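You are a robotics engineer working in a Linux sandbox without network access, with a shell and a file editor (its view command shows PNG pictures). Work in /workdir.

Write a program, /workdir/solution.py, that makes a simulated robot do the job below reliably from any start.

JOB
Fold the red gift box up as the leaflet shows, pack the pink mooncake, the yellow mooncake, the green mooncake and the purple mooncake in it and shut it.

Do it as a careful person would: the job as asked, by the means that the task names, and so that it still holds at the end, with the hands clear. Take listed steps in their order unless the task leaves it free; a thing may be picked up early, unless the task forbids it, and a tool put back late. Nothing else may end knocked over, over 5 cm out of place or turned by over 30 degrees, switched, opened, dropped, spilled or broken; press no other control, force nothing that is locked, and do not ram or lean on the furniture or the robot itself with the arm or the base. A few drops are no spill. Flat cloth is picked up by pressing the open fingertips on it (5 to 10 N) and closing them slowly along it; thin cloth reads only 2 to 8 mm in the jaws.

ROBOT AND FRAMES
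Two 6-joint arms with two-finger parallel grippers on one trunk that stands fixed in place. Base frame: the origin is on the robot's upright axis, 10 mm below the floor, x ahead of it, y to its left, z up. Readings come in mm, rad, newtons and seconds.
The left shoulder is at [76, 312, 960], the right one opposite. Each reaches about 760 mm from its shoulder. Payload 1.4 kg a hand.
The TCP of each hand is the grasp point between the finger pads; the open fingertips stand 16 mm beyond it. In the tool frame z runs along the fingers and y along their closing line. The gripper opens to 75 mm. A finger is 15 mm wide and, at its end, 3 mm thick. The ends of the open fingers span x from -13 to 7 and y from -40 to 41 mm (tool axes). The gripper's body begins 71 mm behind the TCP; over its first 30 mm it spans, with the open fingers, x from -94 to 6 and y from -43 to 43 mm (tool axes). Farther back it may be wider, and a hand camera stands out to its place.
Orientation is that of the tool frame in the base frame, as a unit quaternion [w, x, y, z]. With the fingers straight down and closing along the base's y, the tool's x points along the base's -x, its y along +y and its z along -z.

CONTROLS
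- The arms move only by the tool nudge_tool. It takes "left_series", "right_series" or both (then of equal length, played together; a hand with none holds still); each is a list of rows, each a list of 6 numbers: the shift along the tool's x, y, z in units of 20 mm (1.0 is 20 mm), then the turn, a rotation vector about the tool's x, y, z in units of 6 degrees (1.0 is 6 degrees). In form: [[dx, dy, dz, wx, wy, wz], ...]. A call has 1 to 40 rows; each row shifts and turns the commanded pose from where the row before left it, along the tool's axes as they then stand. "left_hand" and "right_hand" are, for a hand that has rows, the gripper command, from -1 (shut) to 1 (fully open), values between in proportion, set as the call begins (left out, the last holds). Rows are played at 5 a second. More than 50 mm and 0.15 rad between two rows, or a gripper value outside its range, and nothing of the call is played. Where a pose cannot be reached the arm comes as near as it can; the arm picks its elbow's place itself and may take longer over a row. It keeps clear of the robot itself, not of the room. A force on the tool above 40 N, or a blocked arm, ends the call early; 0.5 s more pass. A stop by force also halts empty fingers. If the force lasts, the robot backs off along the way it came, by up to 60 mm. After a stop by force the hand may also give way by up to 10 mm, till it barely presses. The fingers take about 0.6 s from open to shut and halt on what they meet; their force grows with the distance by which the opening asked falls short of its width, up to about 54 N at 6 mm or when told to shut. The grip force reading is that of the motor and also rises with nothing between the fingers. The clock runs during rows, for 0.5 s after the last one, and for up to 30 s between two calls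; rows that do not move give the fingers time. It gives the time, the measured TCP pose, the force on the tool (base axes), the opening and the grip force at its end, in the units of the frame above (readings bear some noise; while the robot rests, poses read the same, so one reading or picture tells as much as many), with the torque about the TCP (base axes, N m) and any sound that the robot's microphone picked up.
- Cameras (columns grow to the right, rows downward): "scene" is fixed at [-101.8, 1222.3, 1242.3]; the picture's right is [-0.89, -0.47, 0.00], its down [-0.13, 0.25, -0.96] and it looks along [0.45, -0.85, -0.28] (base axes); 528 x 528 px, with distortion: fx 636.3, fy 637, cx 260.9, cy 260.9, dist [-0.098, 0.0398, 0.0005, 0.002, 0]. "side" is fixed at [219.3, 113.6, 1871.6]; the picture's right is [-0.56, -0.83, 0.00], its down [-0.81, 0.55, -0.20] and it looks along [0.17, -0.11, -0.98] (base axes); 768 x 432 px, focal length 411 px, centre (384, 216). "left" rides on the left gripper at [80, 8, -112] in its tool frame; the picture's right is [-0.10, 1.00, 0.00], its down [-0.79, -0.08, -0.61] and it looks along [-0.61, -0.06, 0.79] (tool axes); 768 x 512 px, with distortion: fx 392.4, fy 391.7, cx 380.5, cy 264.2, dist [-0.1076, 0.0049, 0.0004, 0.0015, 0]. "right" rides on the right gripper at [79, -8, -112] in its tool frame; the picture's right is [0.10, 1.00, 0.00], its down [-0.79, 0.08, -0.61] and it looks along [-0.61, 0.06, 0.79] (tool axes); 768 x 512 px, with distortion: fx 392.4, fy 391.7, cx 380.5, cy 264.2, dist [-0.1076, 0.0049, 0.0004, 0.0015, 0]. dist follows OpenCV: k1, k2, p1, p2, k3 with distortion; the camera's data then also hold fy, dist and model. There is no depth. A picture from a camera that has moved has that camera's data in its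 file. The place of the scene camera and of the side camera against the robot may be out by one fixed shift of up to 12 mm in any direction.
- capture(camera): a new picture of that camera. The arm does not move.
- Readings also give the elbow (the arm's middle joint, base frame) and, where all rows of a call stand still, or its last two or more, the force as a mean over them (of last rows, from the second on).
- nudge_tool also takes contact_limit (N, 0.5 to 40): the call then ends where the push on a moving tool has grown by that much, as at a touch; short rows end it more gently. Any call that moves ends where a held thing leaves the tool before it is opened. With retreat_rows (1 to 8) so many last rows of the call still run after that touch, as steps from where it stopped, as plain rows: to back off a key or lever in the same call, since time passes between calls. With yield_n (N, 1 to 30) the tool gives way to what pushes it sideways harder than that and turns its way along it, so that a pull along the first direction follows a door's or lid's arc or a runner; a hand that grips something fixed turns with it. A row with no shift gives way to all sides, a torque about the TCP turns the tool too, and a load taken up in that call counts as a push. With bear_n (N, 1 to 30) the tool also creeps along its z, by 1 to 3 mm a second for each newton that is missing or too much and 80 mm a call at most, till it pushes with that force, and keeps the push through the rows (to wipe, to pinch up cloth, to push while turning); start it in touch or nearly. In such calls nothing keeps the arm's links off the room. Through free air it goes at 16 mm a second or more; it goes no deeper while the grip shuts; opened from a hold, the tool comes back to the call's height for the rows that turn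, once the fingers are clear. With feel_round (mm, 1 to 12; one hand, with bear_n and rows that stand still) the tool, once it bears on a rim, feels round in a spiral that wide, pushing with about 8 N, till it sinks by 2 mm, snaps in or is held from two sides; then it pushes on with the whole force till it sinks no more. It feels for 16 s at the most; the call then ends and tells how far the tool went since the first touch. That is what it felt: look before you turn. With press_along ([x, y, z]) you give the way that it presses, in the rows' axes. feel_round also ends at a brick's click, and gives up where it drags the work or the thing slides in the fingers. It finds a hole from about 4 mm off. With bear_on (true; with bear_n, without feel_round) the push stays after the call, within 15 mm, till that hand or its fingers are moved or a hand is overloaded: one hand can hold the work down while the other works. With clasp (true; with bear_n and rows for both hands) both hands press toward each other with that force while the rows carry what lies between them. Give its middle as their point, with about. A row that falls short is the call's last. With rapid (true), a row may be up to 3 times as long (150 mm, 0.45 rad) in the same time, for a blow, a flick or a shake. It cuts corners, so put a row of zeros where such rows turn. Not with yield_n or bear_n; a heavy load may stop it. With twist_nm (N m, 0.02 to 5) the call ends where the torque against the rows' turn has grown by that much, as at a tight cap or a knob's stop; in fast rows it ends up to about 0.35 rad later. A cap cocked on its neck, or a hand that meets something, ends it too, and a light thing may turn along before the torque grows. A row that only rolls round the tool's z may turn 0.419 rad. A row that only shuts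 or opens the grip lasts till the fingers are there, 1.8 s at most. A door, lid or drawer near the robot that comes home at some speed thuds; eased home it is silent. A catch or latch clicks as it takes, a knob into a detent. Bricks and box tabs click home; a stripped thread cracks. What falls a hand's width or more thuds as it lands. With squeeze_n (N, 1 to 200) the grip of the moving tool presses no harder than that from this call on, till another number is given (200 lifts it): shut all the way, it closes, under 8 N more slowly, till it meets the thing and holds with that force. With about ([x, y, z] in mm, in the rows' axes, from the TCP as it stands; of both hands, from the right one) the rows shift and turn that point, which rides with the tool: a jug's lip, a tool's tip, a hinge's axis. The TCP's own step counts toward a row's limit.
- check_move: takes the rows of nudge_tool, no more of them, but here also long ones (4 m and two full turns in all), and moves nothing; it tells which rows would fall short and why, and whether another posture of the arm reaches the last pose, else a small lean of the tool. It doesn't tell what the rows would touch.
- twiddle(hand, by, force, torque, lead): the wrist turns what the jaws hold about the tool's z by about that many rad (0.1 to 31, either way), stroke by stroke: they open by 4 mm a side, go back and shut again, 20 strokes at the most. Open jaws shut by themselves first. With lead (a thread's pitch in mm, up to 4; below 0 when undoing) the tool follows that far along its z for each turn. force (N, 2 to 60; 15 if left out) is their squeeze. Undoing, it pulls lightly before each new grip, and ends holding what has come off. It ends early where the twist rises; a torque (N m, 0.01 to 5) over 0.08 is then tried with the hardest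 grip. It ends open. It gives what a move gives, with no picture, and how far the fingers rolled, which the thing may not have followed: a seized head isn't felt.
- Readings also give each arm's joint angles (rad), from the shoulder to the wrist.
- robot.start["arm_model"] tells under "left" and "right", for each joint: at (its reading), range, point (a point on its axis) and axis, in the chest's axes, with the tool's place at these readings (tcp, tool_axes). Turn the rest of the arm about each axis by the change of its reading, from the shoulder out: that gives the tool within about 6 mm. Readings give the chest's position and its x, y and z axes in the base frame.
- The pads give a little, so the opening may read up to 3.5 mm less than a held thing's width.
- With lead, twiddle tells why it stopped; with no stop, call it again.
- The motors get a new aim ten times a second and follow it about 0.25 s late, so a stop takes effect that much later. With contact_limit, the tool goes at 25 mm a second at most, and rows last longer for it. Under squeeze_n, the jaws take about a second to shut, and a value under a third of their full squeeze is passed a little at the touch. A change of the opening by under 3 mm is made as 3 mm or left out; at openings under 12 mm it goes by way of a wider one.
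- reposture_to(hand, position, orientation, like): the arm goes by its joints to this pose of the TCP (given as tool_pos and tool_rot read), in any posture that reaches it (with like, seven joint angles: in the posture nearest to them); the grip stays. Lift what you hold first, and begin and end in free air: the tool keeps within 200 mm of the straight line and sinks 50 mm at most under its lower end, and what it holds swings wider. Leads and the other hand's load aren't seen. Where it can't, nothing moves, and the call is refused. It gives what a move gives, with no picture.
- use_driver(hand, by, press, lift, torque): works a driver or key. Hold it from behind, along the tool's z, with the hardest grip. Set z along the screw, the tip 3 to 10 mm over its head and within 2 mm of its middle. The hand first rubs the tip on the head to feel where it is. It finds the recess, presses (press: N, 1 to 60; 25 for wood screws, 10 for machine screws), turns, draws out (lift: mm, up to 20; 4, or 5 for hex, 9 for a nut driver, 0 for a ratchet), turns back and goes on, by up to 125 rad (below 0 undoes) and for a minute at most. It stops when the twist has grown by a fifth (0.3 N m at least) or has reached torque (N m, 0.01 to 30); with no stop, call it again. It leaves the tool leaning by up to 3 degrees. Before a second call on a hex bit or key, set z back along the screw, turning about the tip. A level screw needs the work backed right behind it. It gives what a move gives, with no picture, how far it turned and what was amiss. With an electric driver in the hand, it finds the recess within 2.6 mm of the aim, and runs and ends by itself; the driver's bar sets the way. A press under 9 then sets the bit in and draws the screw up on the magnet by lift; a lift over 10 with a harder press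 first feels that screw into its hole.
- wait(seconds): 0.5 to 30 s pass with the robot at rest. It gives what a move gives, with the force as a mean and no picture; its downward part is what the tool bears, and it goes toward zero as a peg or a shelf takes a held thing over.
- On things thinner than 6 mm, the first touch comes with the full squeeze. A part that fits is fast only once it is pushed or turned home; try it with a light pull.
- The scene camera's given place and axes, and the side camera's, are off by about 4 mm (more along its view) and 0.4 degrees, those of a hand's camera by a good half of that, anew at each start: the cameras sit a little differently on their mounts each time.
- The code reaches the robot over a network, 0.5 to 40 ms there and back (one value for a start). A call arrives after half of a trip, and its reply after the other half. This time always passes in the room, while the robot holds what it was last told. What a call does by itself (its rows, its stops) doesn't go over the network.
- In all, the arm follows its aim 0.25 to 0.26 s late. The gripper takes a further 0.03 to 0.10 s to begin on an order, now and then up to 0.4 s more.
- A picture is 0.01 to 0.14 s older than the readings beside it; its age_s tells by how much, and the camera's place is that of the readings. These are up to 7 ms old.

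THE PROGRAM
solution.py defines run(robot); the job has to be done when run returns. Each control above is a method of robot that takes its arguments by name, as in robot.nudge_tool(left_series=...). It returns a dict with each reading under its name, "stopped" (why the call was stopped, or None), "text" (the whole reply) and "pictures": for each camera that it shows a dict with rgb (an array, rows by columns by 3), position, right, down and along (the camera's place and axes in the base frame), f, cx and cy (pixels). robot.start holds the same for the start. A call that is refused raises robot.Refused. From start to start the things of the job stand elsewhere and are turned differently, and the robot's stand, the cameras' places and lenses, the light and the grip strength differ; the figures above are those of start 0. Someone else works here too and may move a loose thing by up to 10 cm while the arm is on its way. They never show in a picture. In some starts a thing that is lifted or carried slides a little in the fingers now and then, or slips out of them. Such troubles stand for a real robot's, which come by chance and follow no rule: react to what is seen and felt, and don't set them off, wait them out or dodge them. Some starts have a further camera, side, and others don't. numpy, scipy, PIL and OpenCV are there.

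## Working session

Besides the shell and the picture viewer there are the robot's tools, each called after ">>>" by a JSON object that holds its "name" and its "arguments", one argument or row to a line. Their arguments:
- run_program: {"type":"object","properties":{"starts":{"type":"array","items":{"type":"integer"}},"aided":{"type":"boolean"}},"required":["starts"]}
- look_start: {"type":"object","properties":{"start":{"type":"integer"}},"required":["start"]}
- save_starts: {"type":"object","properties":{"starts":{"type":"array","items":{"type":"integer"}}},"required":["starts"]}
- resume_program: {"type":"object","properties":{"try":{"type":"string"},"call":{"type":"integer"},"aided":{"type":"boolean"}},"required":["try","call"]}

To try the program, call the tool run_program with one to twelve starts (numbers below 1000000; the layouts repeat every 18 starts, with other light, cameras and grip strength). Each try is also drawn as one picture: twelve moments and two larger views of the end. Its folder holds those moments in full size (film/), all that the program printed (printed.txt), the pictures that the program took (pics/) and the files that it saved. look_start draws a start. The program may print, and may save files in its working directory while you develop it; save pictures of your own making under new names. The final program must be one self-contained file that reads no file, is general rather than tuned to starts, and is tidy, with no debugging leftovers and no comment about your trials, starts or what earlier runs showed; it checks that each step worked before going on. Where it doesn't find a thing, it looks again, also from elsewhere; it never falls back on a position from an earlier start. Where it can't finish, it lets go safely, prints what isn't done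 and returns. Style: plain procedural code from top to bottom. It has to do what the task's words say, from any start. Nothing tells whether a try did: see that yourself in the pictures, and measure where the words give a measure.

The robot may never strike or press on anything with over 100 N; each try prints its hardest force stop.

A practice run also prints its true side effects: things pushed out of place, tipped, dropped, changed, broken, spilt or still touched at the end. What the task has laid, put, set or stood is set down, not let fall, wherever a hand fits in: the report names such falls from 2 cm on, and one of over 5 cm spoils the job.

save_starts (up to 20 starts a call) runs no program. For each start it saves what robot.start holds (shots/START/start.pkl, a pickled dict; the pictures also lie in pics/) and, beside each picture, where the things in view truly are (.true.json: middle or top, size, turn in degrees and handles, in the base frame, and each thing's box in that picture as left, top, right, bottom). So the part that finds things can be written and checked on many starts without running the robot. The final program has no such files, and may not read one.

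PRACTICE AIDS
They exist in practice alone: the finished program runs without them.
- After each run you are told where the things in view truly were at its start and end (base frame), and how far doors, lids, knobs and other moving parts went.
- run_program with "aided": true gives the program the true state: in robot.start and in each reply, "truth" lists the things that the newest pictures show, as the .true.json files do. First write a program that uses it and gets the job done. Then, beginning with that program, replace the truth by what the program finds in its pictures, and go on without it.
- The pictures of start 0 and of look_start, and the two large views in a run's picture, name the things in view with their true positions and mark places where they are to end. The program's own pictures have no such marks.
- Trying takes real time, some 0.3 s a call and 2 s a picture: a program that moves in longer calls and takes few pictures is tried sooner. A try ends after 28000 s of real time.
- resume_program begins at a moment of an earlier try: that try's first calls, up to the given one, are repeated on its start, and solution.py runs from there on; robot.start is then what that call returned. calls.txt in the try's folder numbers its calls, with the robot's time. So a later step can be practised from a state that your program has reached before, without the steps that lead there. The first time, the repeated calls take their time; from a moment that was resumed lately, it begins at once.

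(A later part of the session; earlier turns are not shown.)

```bash
cd /workdir && cat src/b_see.py src/b_table.py src/c_look.py
```

```text
# ---------------------------------------------------------------- seeing

def corners(xs, ys, zs):
    return np.array([(x, y, z) for x in xs for y in ys for z in zs], float)


FINGER_SECTIONS = [corners((x, 6), (0, y), (z,)) for x, y, z in ((-5, 3, 0), (-32, 8, -28), (-45, 12, -38), (-95, 24, -66))]
HAND_BODY = [corners((-95, 6), (-62, 62), (-66, -105)), corners((-80, -8), (-36, 36), (-100, -270)),
             corners((68, 104), (-18, 18), (-124, -158)), corners((-10, 80), (-8, 8), (-135, -160))]


def hand_solids(hand):
    """Convex pieces that cover a hand and its forearm as they now stand."""
    place, tool = where(hand)
    fingers = [(np.vstack(pair) + [0, arms[hand]["gap"] / 2, 0]) * [1, s, 1]
               for s in (-1, 1) for pair in zip(FINGER_SECTIONS, FINGER_SECTIONS[1:])]
    solids = [place + piece @ tool.T for piece in fingers + HAND_BODY]
    swing, shoulder = np.degrees(arms[hand]["joints"][:2])
    mount = np.array([60, -300 * SIDE[hand], 960])
    elbow = mount + turn("z", SIDE[hand] * swing) @ [20 + 264 * sin(shoulder), 0, 264 * cos(shoulder)]
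    cube = corners(*[(-45, 45)] * 3)
    return solids + [np.vstack([elbow + cube, end + cube]) for end in (mount, place + tool @ [-44, 0, -182] + [0, 0, 70])]


def camera_pose(shot, state):
    """The camera's real place and axes for a picture."""
    camera, axes = shot["camera"], np.array([shot["right"], shot["down"], shot["along"]]).T
    error = state[ERRORS[camera]]
    if camera not in HANDS:
        return shot["position"] + error[:3], rot(error[3:] / 1000) @ axes
    (read_place, read_tool), leeway = shot["read"], state[LEEWAY[camera]]
    place, tool = true_pose(camera, shot["joints"], shot["drift"], state)
    tool = tool @ rot(leeway[3:] / 1000)
    return (place + leeway[:3] + tool @ (read_tool.T @ (shot["position"] - read_place) + arms[camera]["mount"]),
            tool @ rot(error[12:] / 1000) @ read_tool.T @ axes)


def project(shot, pose, points):
    """Pixels of base-frame points; those far outside the view stay outside it."""
    local = (points - pose[0]) @ pose[1]
    depth = np.maximum(local[..., 2], 5)
    x, y = local[..., 0] / depth, local[..., 1] / depth
    if shot.get("dist") is not None:
        k1, k2, p1, p2, k3 = shot["dist"]
        near = np.sqrt(np.minimum(1, 2.2 / (x * x + y * y + 1e-9)))
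        a, b = x * near, y * near
        r = a * a + b * b
        gain = 1 + k1 * r + k2 * r ** 2 + k3 * r ** 3
        x, y = x * gain + 2 * p1 * a * b + p2 * (r + 2 * a * a), y * gain + p1 * (r + 2 * b * b) + 2 * p2 * a * b
    return np.stack([shot["f"] * x + shot["cx"], shot.get("fy", shot["f"]) * y + shot["cy"]], -1)


def pick(image, pixels, outside=0):
    return map_coordinates(image, [pixels[..., 1], pixels[..., 0]], output=float, order=1, cval=outside)


def redness(rgb):
    smooth = cv2.GaussianBlur(rgb.astype(np.float32), (0, 0), 0.7)
    return (smooth[..., 0] - smooth[..., 1:].max(-1)) / (smooth[..., 0] + 25)


def develop(camera, picture):
    """Add to a picture where it is red, how far each pixel is from a red edge, and what the arms hide."""
    shot = dict(picture, camera=camera, position=np.array(picture["position"], float))
    if camera in HANDS:
        arm = arms[camera]
        shot.update(read=arm["read"], joints=arm["joints"], drift=arm["drift"])
    pose = camera_pose(shot, belief)
    hidden = np.zeros(shot["rgb"].shape[:2], np.uint8)
    for hand in HANDS:
        for solid in hand_solids(hand)[:7 if hand == camera else None]:
            if ((solid - pose[0]) @ pose[1][:, 2]).max() > 20:
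                cv2.fillConvexPoly(hidden, cv2.convexHull(np.int32(project(shot, pose, solid))), 1)
    shot["hidden"] = cv2.dilate(hidden, np.ones((21, 21) if camera in HANDS else (9, 9), np.uint8))
    shot["red"] = red = np.uint8(redness(shot["rgb"]) > 0.3)
    outside, inside = (cv2.distanceTransform(mask, cv2.DIST_L2, 5) for mask in (1 - red, red))
    shot["edge"] = cv2.GaussianBlur(np.clip(outside - inside + red - 0.5, -200, 200).astype(np.float32), (0, 0), 1)
    shot["vote"] = cv2.resize((2.0 * red - 1) * (1 - shot["hidden"]), None, fx=0.25, fy=0.25, interpolation=cv2.INTER_AREA)
    shot["vote"] *= (4 * np.linalg.norm(pose[0] - belief[:3]) / shot["f"]) ** 2
    return shot


def photograph(robot, camera):
    return develop(camera, robot.capture(camera=camera)["pictures"][camera])


def rim_points(outline):
    """Points along a panel's edges, on both its faces."""
    outline = np.array(outline, float)
    points = np.vstack([np.linspace(a, b, int(np.linalg.norm(b - a) / 6) + 2)[1:-1]
                        for a, b in zip(outline, np.roll(outline, 1, 0))])
    return np.array([(u, v, z) for u, v in points for z in (-0.6, CARD / 2)])


FACES = {name: np.array([(u, v, z) for z in (-0.6, CARD / 2) for u, v in panel[3]]) for name, panel in PANELS.items()}
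RIMS = {name: rim_points(panel[3]) for name, panel in PANELS.items()}


def silhouette(shot, state, scale=1.0):
    """The pixels that the card would cover."""
    pose, frames = camera_pose(shot, state), panel_frames(state)
    mask = np.zeros([round(size * scale) for size in shot["red"].shape], np.uint8)
    points = np.vstack([FACES[name] @ rotation.T + shift for name, (rotation, shift) in frames.items()])
    pixels = np.int32(((project(shot, pose, points) + 0.5) * scale - 0.5) * 8)
    for name, faces in zip(frames, np.split(pixels, np.cumsum([len(FACES[name]) for name in frames]))):
        for face in np.split(faces, 2) if name == "front wall" else [cv2.convexHull(faces)]:
            cv2.fillPoly(mask, [face], 1, shift=3)
    return mask


def overlap(shots, state):
    """How much more red than other colour the card would cover, in square mm."""
    return sum((silhouette(shot, state, 0.25) * shot["vote"]).sum() for shot in shots)


def climb(shots, state, strides):
    """Change figures, by ever smaller shares of their strides, while that makes the card cover more red."""
    best = overlap(shots, state)
    for share in (2, 1, 0.5, 0.25):
        before = -np.inf
        while best > before:
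            before = best
            for index, stride in strides.items():
                for step in (share * stride, -share * stride):
                    trial = state + step * np.eye(len(state))[index]
                    score = overlap(shots, trial)
                    if score > best + 40:
                        best, state = score, trial
    return state


def rim_pixels(shot, state):
    frames = panel_frames(state)
    points = np.vstack([RIMS[name] @ rotation.T + shift for name, (rotation, shift) in frames.items()])
    return project(shot, camera_pose(shot, state), points)


def outline_in_view(shot, state):
    """Which rim points lie on the silhouette's edge, clear of slits and of the arms."""
    mask = cv2.morphologyEx(silhouette(shot, state), cv2.MORPH_CLOSE, np.ones((7, 7), np.uint8))
    pixels = rim_pixels(shot, state)
    return (pick(cv2.blur(mask.astype(np.float32), (3, 3)), pixels, 1) < 0.85) & (pick(shot["hidden"], pixels, 1) == 0)


def agreement(shot, state):
    """The share of the expected outline that lies on a red edge, and how many points were in view."""
    misses = pick(shot["edge"], rim_pixels(shot, state)[outline_in_view(shot, state)])
    return (np.abs(misses) < 2.5).sum() / max(len(misses), 1), len(misses)


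def fit(shots, free, guess=None, reaches=(24, 16, 10, 6, 4, 3, 2, 2)):
    """Adjust the free figures till the card's outline lies on the red edges; give them and their covariance."""
    free = np.r_[free, LEEWAY["left"], LEEWAY["right"]]
    state = (belief if guess is None else guess).copy()
    prior = np.linalg.inv(covariance[np.ix_(free, free)])
    for reach in reaches:
        normal, pull = prior.copy(), prior @ (belief - state)[free]
        for shot in shots:
            seen = outline_in_view(shot, state)
            pixels = rim_pixels(shot, state)[seen]
            misses = pick(shot["edge"], pixels)
            slope = np.stack([(pick(shot["edge"], pixels + d, np.nan) - pick(shot["edge"], pixels - d, np.nan)) / 2
                              for d in np.eye(2)], -1)
            slope = np.nan_to_num(slope)
            weight = 0.15 / (1 + (misses / reach) ** 2) ** 2
            weight *= pick(shot["hidden"], pixels - slope * misses[:, None], 1) == 0
            rates = np.zeros((len(pixels), len(free)))
            for column, index in enumerate(free):
                if index < 20 or index in ERRORS[shot["camera"]] or index in LEEWAY.get(shot["camera"], ()):
                    moved = rim_pixels(shot, state + 0.01 * np.eye(len(state))[index])[seen]
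                    rates[:, column] = ((moved - pixels) * slope).sum(1) * 100
            normal += rates.T @ (rates * weight[:, None])
            pull -= rates.T @ (misses * weight)
        state[free] += np.linalg.solve(normal, pull)
    return state, np.linalg.inv(normal)[:-12, :-12]


def accept(free, state, spread):
    belief[free] = state[free]
    covariance[free, :] = covariance[:, free] = 0
    covariance[np.ix_(free, free)] = spread


def find_fingertips(picture):
    """How far a hand's camera sits from its stated place, from where it shows the open fingers' ends."""
    place, tool = picture["read"]
    pose = (np.array(picture["position"]), np.array([picture["right"], picture["down"], picture["along"]]).T)
    ends = np.array([place + tool @ [8.5, s * 38.5, -2.5] for s in (-1, 1)])
    found = []
    for s, pixel in zip((-1, 1), project(picture, pose, ends)):
        zoom = np.array([[3, 0, 3 * (40 - pixel[0])], [0, 3, 3 * (28 - pixel[1])]])
        patch = np.log(cv2.warpAffine(picture["rgb"].max(-1).astype(np.float32), zoom, (240, 222)) + 25)
        finger = np.zeros((90, 120), np.float32)
        shape = np.array([(-1.5, 0), (2, 0), (16, 22), (22, 40), (-5, 40), (-6, 22), (-5, 9)]) * [s, 1] + [20, 6]
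        cv2.fillPoly(finger, [np.int32(shape * 3)], 1)
        finger = cv2.GaussianBlur(finger, (0, 0), 7.5) - cv2.GaussianBlur(finger, (0, 0), 2.1)
        best = cv2.minMaxLoc(cv2.matchTemplate(patch, finger - finger.mean(), cv2.TM_CCORR))[3]
        found.append(pixel + np.array(best) / 3 - [20, 22])
    result = least_squares(lambda shift: (project(picture, pose, ends - tool @ shift) - found).ravel(), np.zeros(3))
    return result.x if np.abs(result.fun).max() < 1.5 else None




# ---------------------------------------------------------------- the table and what stands on it

CELL = 5
GRID = np.stack(np.meshgrid(np.arange(0, 1000, CELL), np.arange(-900, 900, CELL), indexing="ij"), -1).astype(float)
CHEST = 165
LEAFLET_WIDTH = 420
CAKE = corners((-24, 24), (-24, 24), (0, 24))
CAKE_HUES = {"pink": (346, 22, 0.15), "yellow": (47, 18, 0.3), "green": (115, 35, 0.16), "purple": (272, 32, 0.17)}
cakes = {}


def cells(points):
    """Places on the table as pixels of a map of it."""
    return (points[..., 1::-1] - GRID[0, 0, ::-1]) / CELL


def lifted(points, height=0.0):
    return np.concatenate([points, np.full(points.shape[:-1] + (1,), belief[2] + height)], -1)


def footprint(state):
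    """A map of how high the card stands over each place."""
    heights = np.zeros(GRID.shape[:2], np.float32)
    faces = [FACES[name] @ rotation.T + shift for name, (rotation, shift) in panel_frames(state).items()]
    for face in sorted(faces, key=lambda face: face[:, 2].max()):
        cv2.fillConvexPoly(heights, cv2.convexHull(np.int32(cells(face).round())), face[:, 2].max() - state[2])
    return heights


def colour_steps(shots):
    """A map of the changes of colour along x and y on which the pictures agree at the table's height."""
    total, views = 0, 0
    for shot in shots:
        pixels = project(shot, camera_pose(shot, belief), lifted(GRID))
        seen = cv2.erode(np.float32(pick(shot["hidden"], pixels, 1) == 0), np.ones((7, 7)))[..., None]
        plan = np.log(cv2.remap(cv2.GaussianBlur(np.float32(shot["rgb"]), (0, 0), 1), np.float32(pixels), None, 1) + 10)
        steps = np.dstack(np.gradient(cv2.GaussianBlur(plan - 0.7 * plan.mean(-1)[..., None], (0, 0), 1), axis=(0, 1)))
        total, views = total + seen * steps / np.maximum(np.linalg.norm(steps, axis=-1)[..., None], 0.02), views + seen
    return total / (views + 1) * (cv2.dilate(footprint(belief), np.ones((9, 9))) == 0)[..., None]


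def find_table(shots):
    """Note the table's near and side edges, and the foot of the leaflet."""
    steps, middle = colour_steps(shots), (belief[:3] + turn("z", belief[3]) @ [0, 60, 0])[:2]
    local = GRID - [500, 0]
    depth, across = local[:, 0, 0], local[0, :, 1]

    def turned(yaw):
        points = middle + local @ turn("z", -yaw)[:2, :2]
        x, y = (cv2.remap(part, np.float32(cells(points)), None, 1) for part in np.split(steps, 2, -1))
        return points, cos(yaw) * x + sin(yaw) * y, cos(yaw) * y - sin(yaw) * x

    tables, leaflets = [], []
    for yaw in range(-55, 56):
        _, ahead, aside = turned(yaw)
        front = np.linalg.norm(ahead[:, abs(across) < 550].sum(1), axis=-1) * (depth < -40) * (depth > -400)
        sides = np.linalg.norm(aside[abs(depth - 100) < 300].sum(0), axis=-1)
        lines = front, sides * (across < -250), sides * (across > 250)
        tables.append((sum(map(max, lines)), yaw, [depth[front.argmax()], across[lines[1].argmax()], -across[lines[2].argmax()]]))
    _, table_yaw, offsets = max(tables)
    inward = np.array([[1, 0], [0, 1], [0, -1]]) @ turn("z", -table_yaw)[:2, :2]
    notes["edges"] = inward, inward @ middle + offsets
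    for yaw in range(table_yaw - 24, table_yaw + 25, 2):
        points, ahead, _ = turned(yaw)
        line = np.linalg.norm(cv2.blur(ahead, (LEAFLET_WIDTH // CELL, 1)), axis=-1) * (on_table(points) > 200) * (depth > 120)[:, None]
        leaflets.append((line.max(), yaw, points.reshape(-1, 2)[line.argmax()]))
    _, yaw, foot = max(leaflets)
    behind, along = np.moveaxis((GRID - foot) @ turn("z", yaw)[:2, :2], -1, 0)
    notes["leaflet"] = np.float32((behind > -15) * (abs(along) < LEAFLET_WIDTH / 2 + 10) * np.clip(2 * behind + 30, 20, 320))


def on_table(points):
    """How far places lie inside the table's edges."""
    inward, offsets = notes["edges"]
    return (points[..., :2] @ inward.T - offsets).min(-1)


def cake_corners(cake, height=0.0):
    return CAKE @ turn("z", -cake[2]) + [cake[0], cake[1], belief[2] + height]


def colour_patches(shot, colour):
    """The outlines of a picture's patches of a mooncake's colour, with the table taken as grey."""
    pixels = project(shot, camera_pose(shot, belief), lifted(GRID[(on_table(GRID) > 0) & (notes["leaflet"] == 0)][::7]))
    pixels = np.int32(pixels[pick(shot["hidden"] | shot["red"], pixels, 1) == 0])
    grey = np.median(shot["rgb"][pixels[:, 1], pixels[:, 0]], axis=0) if len(pixels) > 20 else np.array([160, 155, 140])
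    hue, strength, value = cv2.split(cv2.cvtColor(cv2.GaussianBlur(np.float32(shot["rgb"] / grey), (0, 0), 0.8), cv2.COLOR_RGB2HSV))
    wanted, spread, least = CAKE_HUES[colour]
    strength *= value / (value + 0.15)
    card = cv2.dilate(np.uint8((abs(wrap(hue - 3)) < 10) & (strength > 0.42)), np.ones((5, 5)))
    mask = np.uint8((abs(wrap(hue - wanted)) < spread) & (strength > least) & (card == 0))
    outlines = cv2.findContours(cv2.morphologyEx(mask, cv2.MORPH_OPEN, np.ones((3, 3))), cv2.RETR_EXTERNAL, cv2.CHAIN_APPROX_SIMPLE)[0]
    return [cv2.convexHull(outline)[:, 0] for outline in outlines if cv2.contourArea(outline) > 60]


def sightings(shot, colour):
    """Each place and turn at which a mooncake on the table would look like a patch in the picture, and its blur in mm."""
    pose, found = camera_pose(shot, belief), []
    places = GRID[(on_table(GRID) > 0) & (notes["leaflet"] < 40) & (np.hypot(*GRID.T).T < 900)]
    pixels = project(shot, pose, lifted(places, 12))
    ways = np.array([cos(np.arange(0, 360, 15)), sin(np.arange(0, 360, 15))])
    for outline in colour_patches(shot, colour):
        extent = (outline @ ways).max(0)
        place = places[np.linalg.norm(pixels - (outline.min(0) + outline.max(0)) / 2, axis=1).argmin()]

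        def misses(cake):
            apart = (project(shot, pose, cake_corners(cake)) @ ways).max(0) - extent
            return apart - np.clip(apart.mean(), -1.5, 1.5)

        size = extent.mean()
        if np.abs(misses([*place, 0])).max() < 0.6 * size:
            best = min((least_squares(misses, [*place, yaw], max_nfev=15) for yaw in (10, 40, 70)), key=lambda fit: fit.cost)
            if best.fun.std() < 0.4 + 0.035 * size and abs(best.fun.mean()) < 0.05 * size:
                found.append((best.x, 28 / size * (1 + best.fun.std())))
    return found


def spot_cake(shots, colour):
    """The place and turn of a mooncake on which most pictures agree, from the sharpest of them."""
    seen = [sighting for shot in shots for sighting in sightings(shot, colour)]
    groups = [[other for other in seen if np.linalg.norm((other[0] - cake)[:2]) < 35] for cake, _ in seen]
    return min(max(groups, key=lambda group: sum(1 / blur for _, blur in group)), key=lambda s: s[1])[0] if seen else None


# ---------------------------------------------------------------- looking about

def park(robot, hands, **options):
    move(robot, {hand: [(np.array([230, -430 * SIDE[hand], 960]), DOWN, FREE)] for hand in hands}, speed=220, **options)


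def fixed_cameras(robot):
    return [camera for camera in ("scene", "side") if camera in robot.start["pictures"]]


def look_around(robot, x, y, z, outward, tilt):
    """Pictures from both hands, held alike over the table."""
    move(robot, {hand: [(np.array([x, -y * s, z]), turn("z", -outward * s) @ turn("y", -tilt) @ DOWN, FREE)]
                 for hand, s in SIDE.items()}, speed=220, rest=0.4)
    return [photograph(robot, hand) for hand in HANDS]


def find_blank(shots):
    """Set the belief to where the flat blank shows; tell whether it was found."""
    guesses = [np.r_[x + 60 * sin(heading), y - 60 * cos(heading), belief[2], heading, belief[4:]]
               for x in (350, 450, 550) for y in range(-400, 401, 100) for heading in range(-180, 180, 30)]
    guesses.sort(key=lambda state: -overlap(shots, state))
    guesses = [next(state for state in guesses if state[3] == heading) for heading in range(-180, 180, 30)]
    belief[:] = max((climb(shots, state, {0: 20, 1: 20, 3: 6}) for state in guesses), key=lambda state: overlap(shots, state))
    return overlap(shots, belief) > 60000


def learn_from(shot):
    """Refine the box's place and the errors of one camera and its arm."""
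    free = np.r_[BOX, 20:62]
    for reaches in ((24, 16, 10, 6, 4, 3, 2, 2), (60, 50, 40, 30, 24, 16, 10, 6, 4, 3, 2, 2)):
        state, spread = fit([shot], free, reaches=reaches)
        share, count = agreement(shot, state)
        say('   learn', shot['camera'], '%.2f' % share, count, state[:4])
        if share > 0.8 and count > 80:
            return accept(free, state, spread)


def calibrate(robot, hand):
    """Learn an arm's errors from its camera's views of the flat blank; give the pictures."""
    middle = np.r_[belief[:3] + turn("z", belief[3]) @ [0, 40, 0] - [40, 0, 0], -90]
    shots = []
    for view in (((150, -20, 170), (0, 10, 10)), ((60, 0, 150), (50, 10, 10)), ((60, 80, 110), (10, 15, 25)),
                 ((130, 40, 70), (-30, 45, 0)), ((170, 0, 60), (0, 5, 10)), ((40, -50, 80), (90, 25, 0)),
                 ((50, 0, 70), (80, 10, 20)), ((60, 0, 60), (0, 20, 15)), ((180, 0, 70), (0, 62, 5)),
                 ((245, 10, 185), (80, 45, 0))):
        goal = box_pose(hand, *view, box=middle)
        if joints_for(hand, *goal)[1] > 0.03:
            move(robot, {hand: [goal]}, speed=220, rest=0.2, gap=0)
            shots.append(photograph(robot, hand))
            learn_from(shots[-1])
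    park(robot, [hand])
    return shots


def survey(robot):
    belief[:3] = 450, 0, 740
    shots = look_around(robot, 230, 430, 960, 0, 0) + [photograph(robot, camera) for camera in fixed_cameras(robot)]
    shots += look_around(robot, 350, 260, 1010, 0, 30) + look_around(robot, 330, 200, 980, -35, 10)
    for hand in HANDS:
        found = [find_fingertips(shot) for shot in shots if shot["camera"] == hand]
        say('mount', found)
        arms[hand]["mount"] = np.median([shift for shift in found if shift is not None] or [FREE], axis=0)
    park(robot, HANDS)
    if not find_blank(shots):
        raise Unfinished("the flat box was not found")
    say('found', belief[:4], overlap(shots, belief))
    for shot in sorted(shots[::-1], key=lambda shot: shot["camera"] in HANDS):
        learn_from(shot)
    return shots + calibrate(robot, "left") + calibrate(robot, "right")


def find_things(robot):
    shots = survey(robot)
    find_table(shots)
    for colour in SLOTS:
        cakes[colour] = spot_cake(shots, colour)
        if cakes[colour] is None:
            find_cake(robot, colour)


def stand_by(robot, hands):
    """Take hands to either side of the box, where their cameras see it."""
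    middle = np.r_[np.clip(belief[0], 340, 430), np.clip(belief[1], -130, 130), belief[2], -90]
    move(robot, {hand: [box_pose(hand, (245, 10, 185), (80, 45, 0), box=middle)] for hand in hands}, speed=200, rest=0.2, gap=0, squeeze_n=200)


def look(robot, expected={}, slid=4):
    """Bring the box's place and creases up to date; those that were worked on are expected at these angles."""
    hands = [hand for hand in HANDS if hand != notes["holder"]]
    stand_by(robot, hands)
    shots = [photograph(robot, camera) for camera in hands + fixed_cameras(robot)]
    worked, free, before = [FOLD[name] for name in expected], np.r_[0, 1, 3:20], belief.copy()
    belief[worked] = list(expected.values())
    doubt([0, 1, 3], [slid, slid, slid / 2])
    doubt([FOLD[name] for name in ("front wall", "back wall", "lid")], 5)
    doubt([FOLD[name] for name in CREASES if 5 < abs(angle(name)) < 70], 4)
    doubt(worked, 15)
    strides = {0: 2 * slid, 1: 2 * slid, 3: slid / 2} | dict.fromkeys(worked, 20)
    guesses = [climb(shots, belief + (before - belief) * share, strides) for share in (0, 0.5, 1)[:1 + 2 * len(worked)]]
    plain, other = (fit(shots, free, guess, (10, 6, 4, 3, 2, 2)) for guess in (belief, max(guesses, key=lambda guess: overlap(shots, guess))))
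    accept(free, *(other if overlap(shots, other[0]) > overlap(shots, plain[0]) + 400 else plain))
    return shots
```

```bash
cd /workdir && cat src/d_cakes.py src/e_place.py
```

```text
# ---------------------------------------------------------------- handling the mooncakes

SLOTS = {"pink": (32, 31, 35), "yellow": (32, -24, 20), "green": (-32, 31, 35), "purple": (-32, -24, 20)}  # u, v, tilt


def edge_points(solids):
    return np.unique(np.vstack([np.linspace(solid, point, 7).reshape(-1, 3) for solid in solids for point in solid]).round(), axis=0)


FINGER_POINTS = edge_points([np.vstack(pair) for pair in zip(FINGER_SECTIONS, FINGER_SECTIONS[1:])])
BODY_POINTS = edge_points(HAND_BODY)


def obstacles(wanted):
    """A map of the heights that a hand has to stay above on its way to a mooncake."""
    heights = np.zeros(GRID.shape[:2], np.float32)
    for colour in cakes.keys() - {wanted}:
        cv2.fillConvexPoly(heights, cv2.convexHull(np.int32(cells(cake_corners(cakes[colour])).round())), 26)
    heights[(GRID[..., 0] < CHEST) & (abs(GRID[..., 1]) < 445)] = 890 - belief[2]
    heights[np.hypot(GRID[..., 0] - 70, abs(GRID[..., 1]) - 300) < 80] = 999
    return cv2.dilate(np.max([heights, footprint(belief), notes["leaflet"]], axis=0), np.ones((3, 3)))


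def clearance(goal, gap, heights):
    fingers = [(FINGER_POINTS + [0, gap / 2, 0]) * [1, s, 1] for s in (-1, 1)]
    points = goal[0] + np.vstack(fingers + [BODY_POINTS]) @ goal[1].T
    return (points[:, 2] - belief[2] - pick(heights, cells(points))).min()


def over(x, y, yaw, tilt, height, back=0):
    """A goal for a hand that holds a mooncake this high above the table, or is drawn back from there."""
    tool = turn("z", yaw) @ turn("y", -tilt) @ DOWN
    return np.array([x, y, belief[2] + 10 + height]) - back * tool[:, 2], tool, FREE


def bearing_of(hand, place):
    return np.degrees(np.arctan2(place[1] + 300 * SIDE[hand], place[0] - 60))


def grasp_for(hand, cake, tilts, heights, slants=(0,)):
    """The first place, yaw and tilt with which a hand gets round a mooncake, or None."""
    yaws = sorted(cake[2] + np.arange(0, 360, 90), key=lambda yaw: abs(wrap(yaw - bearing_of(hand, cake))))
    for grasp in ((*cake[:2], yaw + slant, tilt) for slant in slants for tilt in tilts for yaw in yaws[:3]):
        if joints_for(hand, *over(*grasp, 0))[1] > 0.02 and clearance(over(*grasp, 0), 70, heights) > 2:
            return grasp


def find_cake(robot, colour):
    """Look for a mooncake all over the table."""
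    for view in ((350, 260, 1010, 0, 30), (300, 380, 980, 25, 10), (330, 200, 1040, -35, 10), (230, 430, 960, 0, 0)):
        cake = spot_cake(look_around(robot, *view) + [photograph(robot, camera) for camera in fixed_cameras(robot)], colour)
        if cake is not None:
            cakes[colour] = cake
            return
    raise Unfinished(f"the {colour} mooncake was not found")


def has_cake(hand):
    return 43 < arms[hand]["gap"] < 53


def take_cake(robot, hand, colour, grasp):
    """Take hold of a mooncake; tell whether that worked. If not, its place has been looked up again."""
    move(robot, {hand: [over(*grasp, 90, 50), over(*grasp, 30, 50)]}, gap=70, squeeze_n=200, speed=200, rest=0.2)
    cake = spot_cake([photograph(robot, hand)], colour)
    say('   spot', colour, cake if cake is None else cake - cakes[colour])
    if cake is not None:
        shift, cakes[colour] = cake - cakes[colour], cake
        if np.linalg.norm(shift[:2]) > 15 or abs(wrap(shift[2], 90)) > 12:
            return False
        grasp = (*cake[:2], grasp[2] + wrap(shift[2], 90), grasp[3])
        move(robot, {hand: [over(*grasp, 28), over(*grasp, 0)]}, speed=50, rest=0.2)
        grip(robot, hand, 0, 4, 2.4)
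        if has_cake(hand):
            return True
        grip(robot, hand, 75)
    move(robot, {hand: [over(*grasp, 50), over(*grasp, 120, 50)]})
    find_cake(robot, colour)
    return False


def spare_place(hand, colour, tilt, allowed, heights):
    """A grasp that sets a mooncake down at an allowed place, if possible near, roomy and handy; or None."""
    places = GRID[::3, ::3][allowed[::3, ::3]]
    away = {name: np.linalg.norm(places - cake[:2], axis=1) for name, cake in cakes.items()}
    crowding = sum(np.maximum(100 - away[name], 0) * (name != colour) for name in cakes)
    stretch = np.linalg.norm(places - [60, -300 * SIDE[hand]], axis=1)
    for index in np.argsort(away[colour] + 10 * crowding + 300 * (stretch > 495 + 2 * SLOTS[colour][2])):
        for swing in (0, -45, 45) if crowding[index] < 22 and stretch[index] < 640 else ():
            grasp = grasp_for(hand, (*places[index], bearing_of(hand, places[index]) + swing), [tilt], heights)
            if grasp:
                return grasp


def plan_move(colour, zone):
    """A hand, and its grasps at both ends, for moving a mooncake well into a zone of the map; or None."""
    heights, near_leaflet = obstacles(colour), cv2.dilate(notes["leaflet"], np.ones((17, 17))) > 0
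    allowed = cv2.erode(np.uint8(zone & (on_table(GRID) > 30) & ~near_leaflet), np.ones((7, 7))) > 0
    for hand in sorted(HANDS, key=lambda hand: SIDE[hand] * cakes[colour][1]):
        grasp = grasp_for(hand, cakes[colour], (15, 25, 35, 42, 48, -10), heights, (0, -15, 15))
        place = grasp and spare_place(hand, colour, grasp[3], allowed, heights)
        if place:
            return hand, colour, grasp, place


def move_cake(robot, hand, colour, grasp, place):
    if take_cake(robot, hand, colour, grasp):
        move(robot, {hand: [shifted(hand, aim_of(hand), 38 * UP), over(*place, 38), over(*place, 14)]}, speed=120, rest=0.2)
        if has_cake(hand):
            move(robot, {hand: [over(*place, -1)]}, speed=35, rest=0.2)
            cakes[colour] = np.array(place[:3])
        lost = not has_cake(hand)
        grip(robot, hand, 64)
        move(robot, {hand: [shifted(hand, aim_of(hand), rise * UP) for rise in (35, 120)]})
        if lost:
            find_cake(robot, colour)
    park(robot, [hand])


# ---------------------------------------------------------------- laying the blank ready

NEAR, FAR = 338, 395  # how far ahead the box lies for raising its first walls, and for the rest
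OUTLINE = np.vstack([rim[::8, :2] for rim in RIMS.values()])


def room_for(place, heading):
    """The pose nearest to this one in which the blank lies on the table, clear of the leaflet and the robot."""
    room = cv2.distanceTransform(np.uint8((notes["leaflet"] == 0) & (GRID[..., 0] > CHEST - 35)), cv2.DIST_L2, 5) * CELL
    places, axes = GRID[np.linalg.norm(GRID - place, axis=-1) < 250], turn("z", -heading)[:2, :2]
    crowding = np.maximum(10 - pick(room, cells(places[:, None] + OUTLINE @ axes)), 0).sum(1)
    overhang = np.maximum(-on_table(places[:, None] + FACES["floor"][:, :2] @ axes).min(1), 0)
    return np.r_[places[(np.linalg.norm((places - place) * [1.5, 1], axis=1) + 3 * crowding + 20 * overhang).argmin()], heading]


def route():
    """The poses through which the blank is slid to where it is folded."""
    swing, shift = wrap(-90 - belief[3]), room_for((NEAR, 0), -90)[:2] - belief[:2]
    count = int(max(abs(swing) / 40, np.linalg.norm(shift) / 130)) + 1
    return [room_for(belief[:2] + shift * share, belief[3] + swing * share) for share in np.linspace(0, 1, count + 1)[1:]]


def out_of_the_way():
    """A map of the places where a mooncake is safe from the sliding blank and the folding hands."""
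    poses, swept = np.array([belief[[0, 1, 3]], *route()]), 0
    for step in np.arange(0, len(poses) - 0.9, 0.25):
        x, y, heading = between(step, range(len(poses)), poses)
        swept = swept + footprint(np.r_[x, y, belief[2], heading, belief[4:]])
    ahead, left = GRID[..., 0] - FAR, GRID[..., 1] - poses[-1, 1]
    safe = cv2.distanceTransform(np.uint8(swept == 0), cv2.DIST_L2, 5) * CELL > 40
    marks = (-110, -80, 110, 140)
    return safe & ((left > np.interp(ahead, marks, (285, 350, 350, 235))) | (-left > np.interp(ahead, marks, (285, 350, 350, 285))))


def next_move():
    """How to move one of the mooncakes that are in the way, or None."""
    safe = out_of_the_way()
    in_the_way = [colour for colour in cakes if pick(safe, cells(cakes[colour][None]))[0] < 0.5]
    say('awkward', in_the_way)
    return next(filter(None, (plan_move(colour, safe) for colour in sorted(in_the_way, key=lambda name: cakes[name][0]))), None)


def make_room(robot):
    for _ in tries("the mooncakes could not be moved aside", 12):
        plan = next_move()
        if plan is None:
            return
        move_cake(robot, *plan)


def drag(robot, x, y, heading):
    """Slide the blank over the table under a fingertip of each hand."""
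    swing, start = wrap(heading - belief[3]), belief[:3].copy()
    def way(hand, share, height=0.0, push=0.0):
        spot = lambda t: start + t * (np.r_[x, y, start[2]] - start) + turn("z", swing * (t - 0.5)) @ [0, -108 * SIDE[hand], 0]
        ahead = spot(share + 0.01) - spot(share)
        tool = turn("x", 35 * SIDE[hand]) @ turn("z", 90 * SIDE[hand]) @ DOWN
        return spot(share) + sole(tool) + (CARD + height) * UP, tool, push * (0.55 * ahead / (np.linalg.norm(ahead) + 1e-6) - UP)
    move(robot, {hand: [way(hand, 0, 100), way(hand, 0, 14)] for hand in HANDS}, gap=0, rest=0.2)
    move(robot, {hand: [way(hand, 0, -2), (*way(hand, 0)[:2], -9 * UP)] for hand in HANDS}, speed=35)
    move(robot, {hand: [way(hand, share, 0, 9) for share in np.linspace(0, 1, 7)] for hand in HANDS}, speed=70)
    move(robot, {hand: [(*where(hand), -8 * UP), way(hand, 1, 4), way(hand, 1, 60)] for hand in HANDS})
    belief[[0, 1, 3]] = x, y, wrap(heading)


def lay_ready(robot):
    look(robot)
    for _ in tries("the blank could not be slid into place", 12):
        make_room(robot)
        pose = route()[0]
        if np.abs((pose[:2] - belief[:2]) / [12, 20]).max() < 1 and abs(wrap(pose[2] - belief[3])) < 5:
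            return
        drag(robot, *pose)
        look(robot, slid=20)
```

```bash
cd /workdir && cat src/f_walls.py src/g_sides.py
```

```text
# ---------------------------------------------------------------- the front and back walls

def reach(hand, goals):
    return min(joints_for(hand, *box_pose(hand, *goal))[1] for goal in goals)


def hold(robot, hand, u, v, attitude, push=(0, 0, -20), gap=0):
    go(robot, hand, ((u + 20, v - 30, 110), attitude), ((u, v - 15, 65), attitude), ((u, v, 15), attitude), gap=gap, speed=200, rest=0.2)
    go(robot, hand, ((u, v, 1), attitude), speed=35)
    move(robot, {hand: [shifted(hand, where(hand), push=push)]}, lead=0)


def let_go(robot, hand, shift=(20, 0, 100)):
    pose = where(hand)
    move(robot, {hand: [shifted(hand, pose, way) for way in (3 * UP, 12 * UP, shift)]})


def curl(robot, hand, edge, inward, length, attitude, roll, squeeze):
    """Bend up a flap that lies flat: one finger pins the card past its crease, the other lifts its edge.

    attitude(a) is the hand's attitude when it has rolled by a degrees over the pinning finger.
    """
    inward, gap = np.array([*inward, 0.0]), min(75, length + 19)
    middle, push = [*edge, 0] + (gap / 2 - 5.5) * inward, -(6 + 1.1 * squeeze) * UP
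    along = shifted(hand, where(hand), push=inward)[2]
    go(robot, hand, (middle + 70 * UP, attitude(-2)), (middle + 14 * UP, attitude(-2)), gap=gap, rest=0.4)
    middle[:2] += (middle - in_box(hand))[:2] * 0.5
    go(robot, hand, (middle - UP, attitude(-2)), speed=30)
    middle = in_box(hand) * [1, 1, 0] + UP
    go(robot, hand, (middle, attitude(-3.5), push))
    for level in np.arange(-2.6, 1.5, 0.7):
        go(robot, hand, (middle, attitude(level), push))
        if np.cross(along, UP) @ arms[hand]["torque"] > -0.1:
            break
    go(robot, hand, (middle, attitude(level), push), gap=0, squeeze_n=squeeze, rest=0.6)
    pin = middle + (gap / 2 + 4) * inward
    for a in np.linspace(3, roll, int(roll / 7) + 1):
        push = push + 0.5 * (np.interp(a, (8, 16), (3, 5)) + along @ arms[hand]["force"]) * inward
        goal = pin + (arms[hand]["gap"] / 2 + 4) * (sin(a + 2) * UP - cos(a + 2) * inward), attitude(a), push - a / 10 * UP
        if arms[hand]["gap"] < length - 4 or reach(hand, [goal]) < 0.02:
            break
        go(robot, hand, goal, rest=1.6 * (a == roll))
    move(robot, {hand: [(*aim_of(hand), -10 * UP)]}, gap=min(75, arms[hand]["gap"] + 6), squeeze_n=200)
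    let_go(robot, hand, 50 * UP - 25 * inward)


def on_panel(hand, panel, spot, angles, clear=0.0):
    """A spot just outside a panel, and the way that folds it, with creases at these angles (mirrored box frame)."""
    state = belief.copy()
    state[BOX] = 0
    state[[FOLD[name] for name in angles]] = list(angles.values())
    rotation, shift = panel_frames(state)[panel]
    mirror = np.array([SIDE[hand], 1, 1])
    return np.maximum((rotation @ (mirror * [*spot, -clear]) + shift) * mirror, (-999, -999, 0.5)), rotation[:, 2] * mirror


def back_wall(robot, hand):
    """Raise the lid and back wall as one, on a finger slid in under the lid's bent wing."""
    def fork(a, force):
        place, normal = on_panel(hand, "lid", (80, 190), {"back wall": a}, 1)
        return np.maximum(place, (0, 0, 4)), (0.8 * a, 67, np.interp(a, (0, 50), (10, 0))), normal * force, 37.5
    go(robot, hand, ((160, 190, 50), (0, 67, 10), FREE, 37.5), gap=75)
    hold(robot, OTHER[hand], 45, -25, (90, 42, 10), (0, 0, -24))
    go(robot, hand, ((150, 190, 14), (0, 67, 10), FREE, 37.5), rest=0.4)
    go(robot, hand, ((135, 190, 4), (0, 67, 10), FREE, 37.5), fork(0, 0), speed=35)
    go(robot, hand, *[fork(a, 3) for a in (5, 15, 30, 45, 60, 80, 100)], speed=80, rest=2)
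    go(robot, hand, fork(75, 0), fork(50, 0))
    move(robot, {hand: [shifted(hand, aim_of(hand), (80, -15, 20))]})
    let_go(robot, OTHER[hand], (80, 0, 60))


def on_wall(hand, a, depth=30, push=(0, 0, 0)):
    """A goal with the front wall between the jaws when it stands at this angle."""
    return hinged(box_pose(hand, (42 + 0.3 * (30 - depth), -64, 60 - depth), (90, 36, 0)), -64, 0, 90 - a, push)


def has_card(hand):
    return 1 < arms[hand]["gap"] < 5


def front_wall(robot, hand):
    """Rock the blank up by pressing its lid flat, pinch the raised front wall, and bend it while lowering it."""
    other, bend = OTHER[hand], angle("back wall")
    def on_lid(a, clear=2):
        return on_panel(other, "lid", (20, 160), {"back wall": a}, -clear)[0], (90, 22, 18)
    def rocked(a, floor, depth=30):
        return hinged(on_wall(hand, a, depth), 64, 0, -floor)
    go(robot, other, ((150, 60, 150), (80, 22, 18)), on_lid(bend, 25), gap=0)
    go(robot, other, *[on_lid(a) for a in np.linspace(bend, 2, 6)], speed=50)
    move(robot, {hand: [box_pose(hand, (150, -80, 230), (80, 40, 30)), rocked(0, bend - 3, -30)]}, gap=60, rest=0.2)
    move(robot, {hand: [rocked(0, bend - 3)]}, speed=70)
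    grip(robot, hand, 0, 40, 1.4)
    if not has_card(hand):
        move(robot, {hand: [rocked(0, bend, -40), box_pose(hand, (150, -80, 230), (80, 40, 30))]}, gap=60, squeeze_n=200)
        go(robot, other, on_lid(bend / 2), on_lid(bend, 25), speed=50)
        return
    go(robot, other, ((30, 155, 30), (90, 22, 18)), ((200, 130, 110), (80, 30, 15)), ((260, 60, 200), (40, 30, 15)))
    move(robot, {hand: [rocked(90 * t, (bend - 3) * (1 - t)) for t in np.linspace(0.2, 1, 5)]}, speed=70)
    move(robot, {hand: [on_wall(hand, a, 30, -4 * UP) for a in (110, 130)]}, speed=70, rest=3)
    move(robot, {hand: [on_wall(hand, a, 30, -2 * UP) for a in (110, 90)]}, speed=70)
    notes["holder"] = hand


def press_crease(robot, hand, face):
    """Press a wall that is bent far inward until its ears give a little, so that it springs back to upright."""
    go(robot, hand, face(140, 8), rest=0.2, speed=60)
    first = in_box(hand)[2]
    for force in np.arange(11, 25, 1.5):
        go(robot, hand, face(132 + force, force), rest=0.2)
        if in_box(hand)[2] < first - 6:
            break
    robot.wait(seconds=5)


def set_back(robot, hand):
    name = "back wall"
    def face(a, force, down=0, v=104, u=50):
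        place, normal = on_panel(hand, name, (u, v), {name: a}, 5)
        return place, (0, np.interp(a, (100, 140), (68, 42)), 0), normal * force - down * UP
    start = angle(name) - 10
    go(robot, hand, face(90, 0, 0, 180, 190), face(start, 0, 0, 180, 160), gap=0)
    hold(robot, OTHER[hand], 135, -18, (25, 50, 0), (0, 0, -24))
    go(robot, hand, face(start, 0, 0, 180), face(90, 1.5, 0, 180), face(112, 2, 0, 178), speed=100)
    go(robot, hand, face(114, 1.5, 3, 170), face(125, 2, 4, 130), face(135, 2, 5, 110), speed=60)
    press_crease(robot, hand, lambda a, force: face(a, 3, force - 2))
    go(robot, hand, face(138, 2, 3), face(115, 0, 0, 125), face(95, 0, 0, 150), face(75, 0, 0, 170), face(75, 0, 0, 180, 170), speed=100)
    let_go(robot, OTHER[hand], (60, 0, 120))


def clasp(robot, hand):
    """Have this hand, or none, hold the box down by its front wall."""
    holder = notes["holder"]
    if hand not in (holder, None):
        attitude, v = (90, 36, 0), on_panel(hand, "front wall", (42, -115), {})[0][1]
        go(robot, hand, ((75, v - 10, 130), attitude), ((44, v, 70), attitude), gap=45, speed=200, rest=0.2)
        go(robot, hand, ((42, (v - 130) / 3, 30), attitude), speed=70)
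        go(robot, hand, ((42, -64, 30), attitude), gap=0, squeeze_n=25, rest=0.6)
        grip(robot, hand, 0, 25)
        if not has_card(hand):
            raise Unfinished("the front wall could not be held")
        belief[FOLD["front wall"]] = 90
    if holder not in (hand, None):
        pose = where(holder)
        move(robot, {holder: [shifted(holder, pose, 2 * UP)]})
        move(robot, {holder: [shifted(holder, pose, 2 * UP)]}, gap=45, squeeze_n=200, rest=0.2)
        move(robot, {holder: [shifted(holder, pose, way) for way in (55 * UP, (60, -15, 100), (150, 0, 130))]})
    notes["holder"] = hand
    if hand:
        bear_down(robot, hand)


def carry(robot, hand, x, y, heading):
    """Slide the clasped box to a place."""
    place, tool = aim_of(hand)
    swing = turn("z", wrap(heading - belief[3]))
    move(robot, {hand: [([x, y, belief[2]] + swing @ (place - belief[:3]), swing @ tool, FREE)]}, speed=70, rest=0.2)
    belief[[0, 1, 3]] = x, y, heading


def bear_down(robot, hand, force=15):
    move(robot, {hand: [shifted(hand, where(hand), push=-force * UP)]}, lead=0)


def raise_back(robot):
    for _ in tries("the back wall did not rise", 7):
        if angle("back wall") > 32:
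            return
        if angle("right lid wing") < 11:
            rake = next((r for r in (25, 35) if reach("right", [((88, 195, 24), (0, -40, r)), ((93, 195, 0), (0, 0, r))]) > 0.08), 42)
            curl(robot, "right", (126.6, 195), (-1, 0), 49, lambda a: (0, -a, rake), 36, 12)
            look(robot, {"right lid wing": 20})
        else:
            back_wall(robot, "right")
            look(robot, {"back wall": 48})


def raise_front(robot):
    for _ in tries("the front wall did not rise", 4):
        if angle("front wall") > 45:
            return
        front_wall(robot, "left")
        folded = notes["holder"] is not None
        if folded:
            carry(robot, "left", max(FAR, belief[0]), belief[1] * (abs(belief[1]) > 30), -90)
            clasp(robot, None)
        look(robot, {"front wall": 71 * folded, "back wall": angle("back wall") - 5}, 8)


def stand_back_wall(robot):
    for attempt in tries("the back wall does not stay up", 4):
        if angle("back wall") > 86 - 4 * attempt:
            return
        set_back(robot, "right")
        look(robot, {"back wall": 90, "left back ear": -15, "right back ear": -15})


# ---------------------------------------------------------------- the ears and side walls

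def ear_goal(hand, end, a, force=0.0):
    name = f"{hand} {end} ear"
    place, normal = on_panel(hand, name, (126, 83 if end == "back" else -83), {name: a}, 6)
    return place, between(a, (55, 142), ((0, 59, 0), (-25, 52, 42) if end == 'back' else (-12, 53, 20))), normal * force


def ear(robot, hand, end):
    start = ear_goal(hand, end, angle(f"{hand} {end} ear"))[0][1]
    start += (start - 64 * np.sign(start)) * 0.5 + 16 * np.sign(start)
    go(robot, hand, ((215, start, 80), (0, 60, 0)), gap=0)
    go(robot, hand, ((185, start, 32), (0, 60, 0)), ((122, start, 23), (0, 60, 0)), speed=100, rest=0.2)
    go(robot, hand, *[ear_goal(hand, end, a, 1.2) for a in (-10, 10, 30, 55, 80, 104, 125, 146)], speed=60, rest=3)
    go(robot, hand, *[ear_goal(hand, end, a) for a in (120, 90, 55)], speed=100)
    move(robot, {hand: [shifted(hand, aim_of(hand), (60, 0, 20))]})


def right_back_wall(robot, hand):
    def face(a, force, u=45):
        place, normal = on_panel(hand, "back wall", (u, 175), {"back wall": a}, 7)
        return place, (0, 66, 0), normal * force
    start = angle("back wall") - 12
    go(robot, hand, ((200, 70, 150), (0, 60, 0)), face(start, 0, 160), face(start, 0), gap=0)
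    go(robot, hand, face(88 + angle('lid') / 2, 0.5), speed=30, rest=1)
    go(robot, hand, face(80, 0), face(80, 0, 160), ((200, 70, 150), (0, 60, 0)), speed=100)


def outer_wall(robot, hand):
    name, other = hand + " outer wall", OTHER[hand]
    def fork(a, force):
        place, normal = on_panel(hand, name, (155, -22), {name: a}, 2)
        return np.maximum(place, (0, -99, 6)), between(a, (0, 90), ((0, 67, 0), (0, 55, 20))), normal * force, 37.5
    held = aim_of(other)
    go(robot, hand, ((235, -22, 60), (0, 67, 0), FREE, 37.5), gap=75)
    move(robot, {other: [shifted(other, held, 42 * UP)]}, speed=80)
    go(robot, hand, ((226, -22, 14), (0, 67, 0), FREE, 37.5), speed=60, rest=0.2)
    go(robot, hand, ((218, -22, 6), (0, 67, 0), FREE, 37.5), fork(0, 0), speed=50)
    move(robot, {other: [shifted(other, held)], hand: [box_pose(hand, *fork(6, 1))]}, speed=40)
    bear_down(robot, other)
    go(robot, hand, *[fork(a, 3) for a in (15, 30, 45, 60, 75, 90, 100)], speed=60, rest=2)
    snap(robot, 'scene', hand)
    go(robot, hand, fork(70, 0), fork(35, 0), *[((230, -22, z), (0, 60, 10), FREE, 37.5) for z in (40, 90)], speed=100)


def inner_wall(robot, hand):
    other, clicks = OTHER[hand], notes["clicks"]
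    def tip(u, z, lean, push=FREE):
        return (u, 5, z), (0, lean, 32), push, -27
    move(robot, {other: [hinged(where(other), -64, 0, 2, -15 * UP)]})
    go(robot, hand, tip(215, 110, 55), tip(205, 65, 55), gap=52)
    go(robot, hand, tip(160, 55, 55), tip(125, 80, 45, (-1, 0, .5)), tip(93, 90, 32, (-2, 0, 0)), speed=70)
    go(robot, hand, tip(76, 88, 22, (-3.5, 0, -1.5)), tip(60, 78, 14, (-2, 0, -3.5)), tip(54, 61, 8, (0, 0, -5)), speed=40)
    go(robot, hand, tip(54, 42, 5, (0, 0, -4)), tip(60, 26, 3, (0, 0, -3)), ((86, 5, 20), (0, 0, 28)), speed=40)
    grip(robot, hand, 26)
    go(robot, hand, ((82, 0, 4), (0, 3, 22)), speed=40)
    for _ in range(8):
        grip(robot, hand, 0, 45, 1.2)
        grip(robot, hand, 0, 4, 1.2)
        if arms[hand]["gap"] < 11:
            break
    for force in (0, 7, 14, 19, 24, 29):
        if notes["clicks"] >= clicks + 2:
            break
        go(robot, hand, ((84.5, 24 + 0.6 * force, 12 + 0.5 * force), (0, 0, 50 + 0.2 * force), -force * UP), speed=40, rest=0.2)
    move(robot, {hand: [shifted(hand, where(hand), 2 * UP)]})
    grip(robot, hand, 40)
    go(robot, hand, ((86, 0, 80), (0, 0, 35)), ((150, -20, 130), (0, 20, 20)))


def lean_lid_back(robot, hand):
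    def face(a, force):
        place, normal = on_panel(hand, "lid", (35, 215), {"lid": a}, -5)
        return place, (0, 35, 52), -normal * force
    start = angle("lid") + 14
    go(robot, hand, ((150, 0, 160), (0, 35, 40)), face(start, 0), gap=0)
    go(robot, hand, face(-15, 2), face(-45, 2), speed=70, rest=2)
    go(robot, hand, face(-20, 0), face(5, 0), ((150, 0, 160), (0, 35, 40)), speed=100)


def fold_ears_of(robot, hand):
    clasp(robot, OTHER[hand])
    look(robot)
    for end in ("back", "front"):
        ear(robot, hand, end)
    look(robot, {f"{hand} {end} ear": 82 for end in ("back", "front")})


def fold_ears(robot):
    for hand in HANDS:
        for _ in tries(f"the {hand} ears do not stay in", 4):
            if min(angle(hand + " back ear"), angle(hand + " front ear")) > 60:
                break
            fold_ears_of(robot, hand)


def raise_sides(robot):
    for hand in HANDS[::-1]:
        for attempt in tries(f"the {hand} side wall did not rise", 4):
            if angle(hand + " outer wall") > 32:
                break
            if attempt:
                fold_ears_of(robot, hand)
            clasp(robot, OTHER[hand])
            outer_wall(robot, hand)
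            look(robot, {hand + " outer wall": 49, "back wall": angle("back wall") - 4})


def lock_sides(robot):
    for hand in HANDS:
        for _ in tries(f"the {hand} wall's tabs did not click into their slots", 2):
            if hand in notes["done"]:
                break
            clasp(robot, OTHER[hand])
            if hand == "right":
                lean_lid_back(robot, hand)
                look(robot, {"lid": -15})
            if angle("back wall") < 85:
                right_back_wall(robot, hand)
                look(robot, {"back wall": 87})
            clicks = notes["clicks"]
            inner_wall(robot, hand)
            look(robot, {hand + " outer wall": 90, hand + " wall top": 81, hand + " inner wall": 98})
            if notes["clicks"] > clicks:
                notes["done"].append(hand)
```

```bash
cd /workdir && cat tr.py sm.py mk.py ld.py s o; ls; ls tries 2>/dev/null | tail -20
```

```text
# tr.py run from to : hands in the true box frame
from ld import *
L=load(sys.argv[1])
for e in L:
    if int(sys.argv[2])<=e['n']<=int(sys.argv[3]) and 'left_tool_pos' in e:
        restore(e);t=D['tr']['red gift box']
        print(e['n'],*[h[0]+fmt(in_box(h))+'F'+fmt(arms[h]['force'])+'g%.0f'%arms[h]['gap'] for h in HANDS],t['centre'],t['yaw'],t.get('tilt'),*['%s=%.0f'%(short(n),true_angle(n)) for n in CREASES if short(n) in sys.argv[4:]])
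# sm.py [run]: one paragraph a start
import sys,glob,re,os
r=sys.argv[1] if len(sys.argv)>1 else sorted(os.listdir('runs'))[-1][:3]
for d in sorted(glob.glob(f'runs/{r}*')):
    o=[];w=0
    for l in open(d+'/out.txt'):
        t=l.split()
        if 'LOOK' in l:
            k=re.findall(r'[A-Z]+=\S+',l)
            if k: o.append(t[0]+':'+','.join(x for x in k if not re.match(r'[LR](WT=81|IW=98|[BF]E=(90|-\d+))',x)).replace('=',''))
        elif 'STEP' in l: o.append('|'+t[0])
        elif 'spot' in l:
            v=re.findall(r'-?\d+\.\d*',l)
            o.append(t[1][:2]+('?' if not v else '!' if max(abs(float(v[0])),abs(float(v[1])))>12 else ''))
        elif re.search('UNFIN|REFUS|MISHAP',l): o.append('**'+l.strip()[:90])
        elif 'SOUND' in l: o.append(l.strip()[8:-2].replace('heard: ','')[:60])
        elif 'END' in l: o.append(t[1])
    print(d[5:],' '.join(x for x in o if not x.endswith(':')))
import sys,pickle,glob,zlib
# mk.py exp [run call]
def source(exp): return ''.join(open(f).read() for f in sorted(glob.glob('/workdir/src/*.py')))+open(f'/workdir/exp/{exp}.py').read()
if __name__=='__main__':
    s=source(sys.argv[1]);S=[]
    for r,c in zip(sys.argv[2::2],sys.argv[3::2]):
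        L=pickle.load(open(glob.glob(f'runs/{r}*')[0]+'/log.pkl','rb'))
        e=[e for e in L if e['n']==int(c)][-1];p=[e for e in L if e['n']<=int(c) and 'left_tool_pos' in e][-1]
        S.append((list(p['left_tool_pos'])+list(p['right_tool_pos']),zlib.compress(e['saved'])))
    if S: s+='\nSAVED=%r\n'%S
    open('solution.py','w').write(s)
import pickle,glob,sys,time
exec(''.join(open(f).read() for f in sorted(glob.glob('/workdir/src/*.py'))))
def load(run):
    L=pickle.load(open(glob.glob(f'/workdir/runs/{run}*')[0]+'/log.pkl','rb'))
    for e in L:
        for p in e.get('pictures',{}).values(): p['rgb']=cv2.imdecode(p['rgb'],1)
    return L
def restore(e):
    b,c,a,D['n'],D['tr'],nt=pickle.loads(e['saved']);belief[:]=b;covariance[:]=c;arms.update(a)
    _notes(nt)
    if 'left_tool_pos' in e: take_readings(e)
def restore(e):
    b,c,a,D['n'],D['tr'],nt=pickle.loads(e['saved']);belief[:62]=b[:62];covariance[:62,:62]=c[:62,:62];arms.update(a)
    _notes(nt)
    if 'left_tool_pos' in e: take_readings(e)
def shots_of(d):
    S,sv=pickle.load(open(d+'/shots.pkl','rb'));restore(dict(saved=sv))
    for s in S: s['rgb']=cv2.imdecode(s['rgb'],1);s['hidden']=cv2.imdecode(s['hidden'],0);s['red']=np.uint8(redness(s['rgb'])>.3)
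    return S
short=_short
#!/bin/bash
# s [run] [pattern] [tail]
r=${1:--}; [ "$r" = - ] && r=$(ls runs | tail -1 | cut -c1-3)
for d in runs/$r*; do echo "== $d"; grep -E "${2:-LOOK|UNFIN|END|spot|SOUND|REFUS}" $d/out.txt | tail -${3:-200} | cut -c1-${4:-170}; done
#!/bin/bash
# o [run] [grep -v pattern]
r=${1:--}; [ "$r" = - ] && r=$(ls runs | tail -1 | cut -c1-3)
for d in runs/$r*; do echo "== $d"; grep -Ev "${2:-calibra|park}" $d/out.txt | cut -c1-200; done
ba.py
cl.py
dry.py
ed.py
exp
fake.py
fitflat.py
fits013.pkl
fl.py
kfit.py
kin.py
lay.py
ld.py
lib0.py
lib1.py
lk.py
m.py
mk.py
o
ov.py
pics
plan.py
runs
s
shots
sim.py
sm.py
solution.py
src
src_old
start0
sur.py
t.py
t2.py
tips.py
tl.py
tr.py
truth18.pkl
util.py
v
worlds.pkl
```

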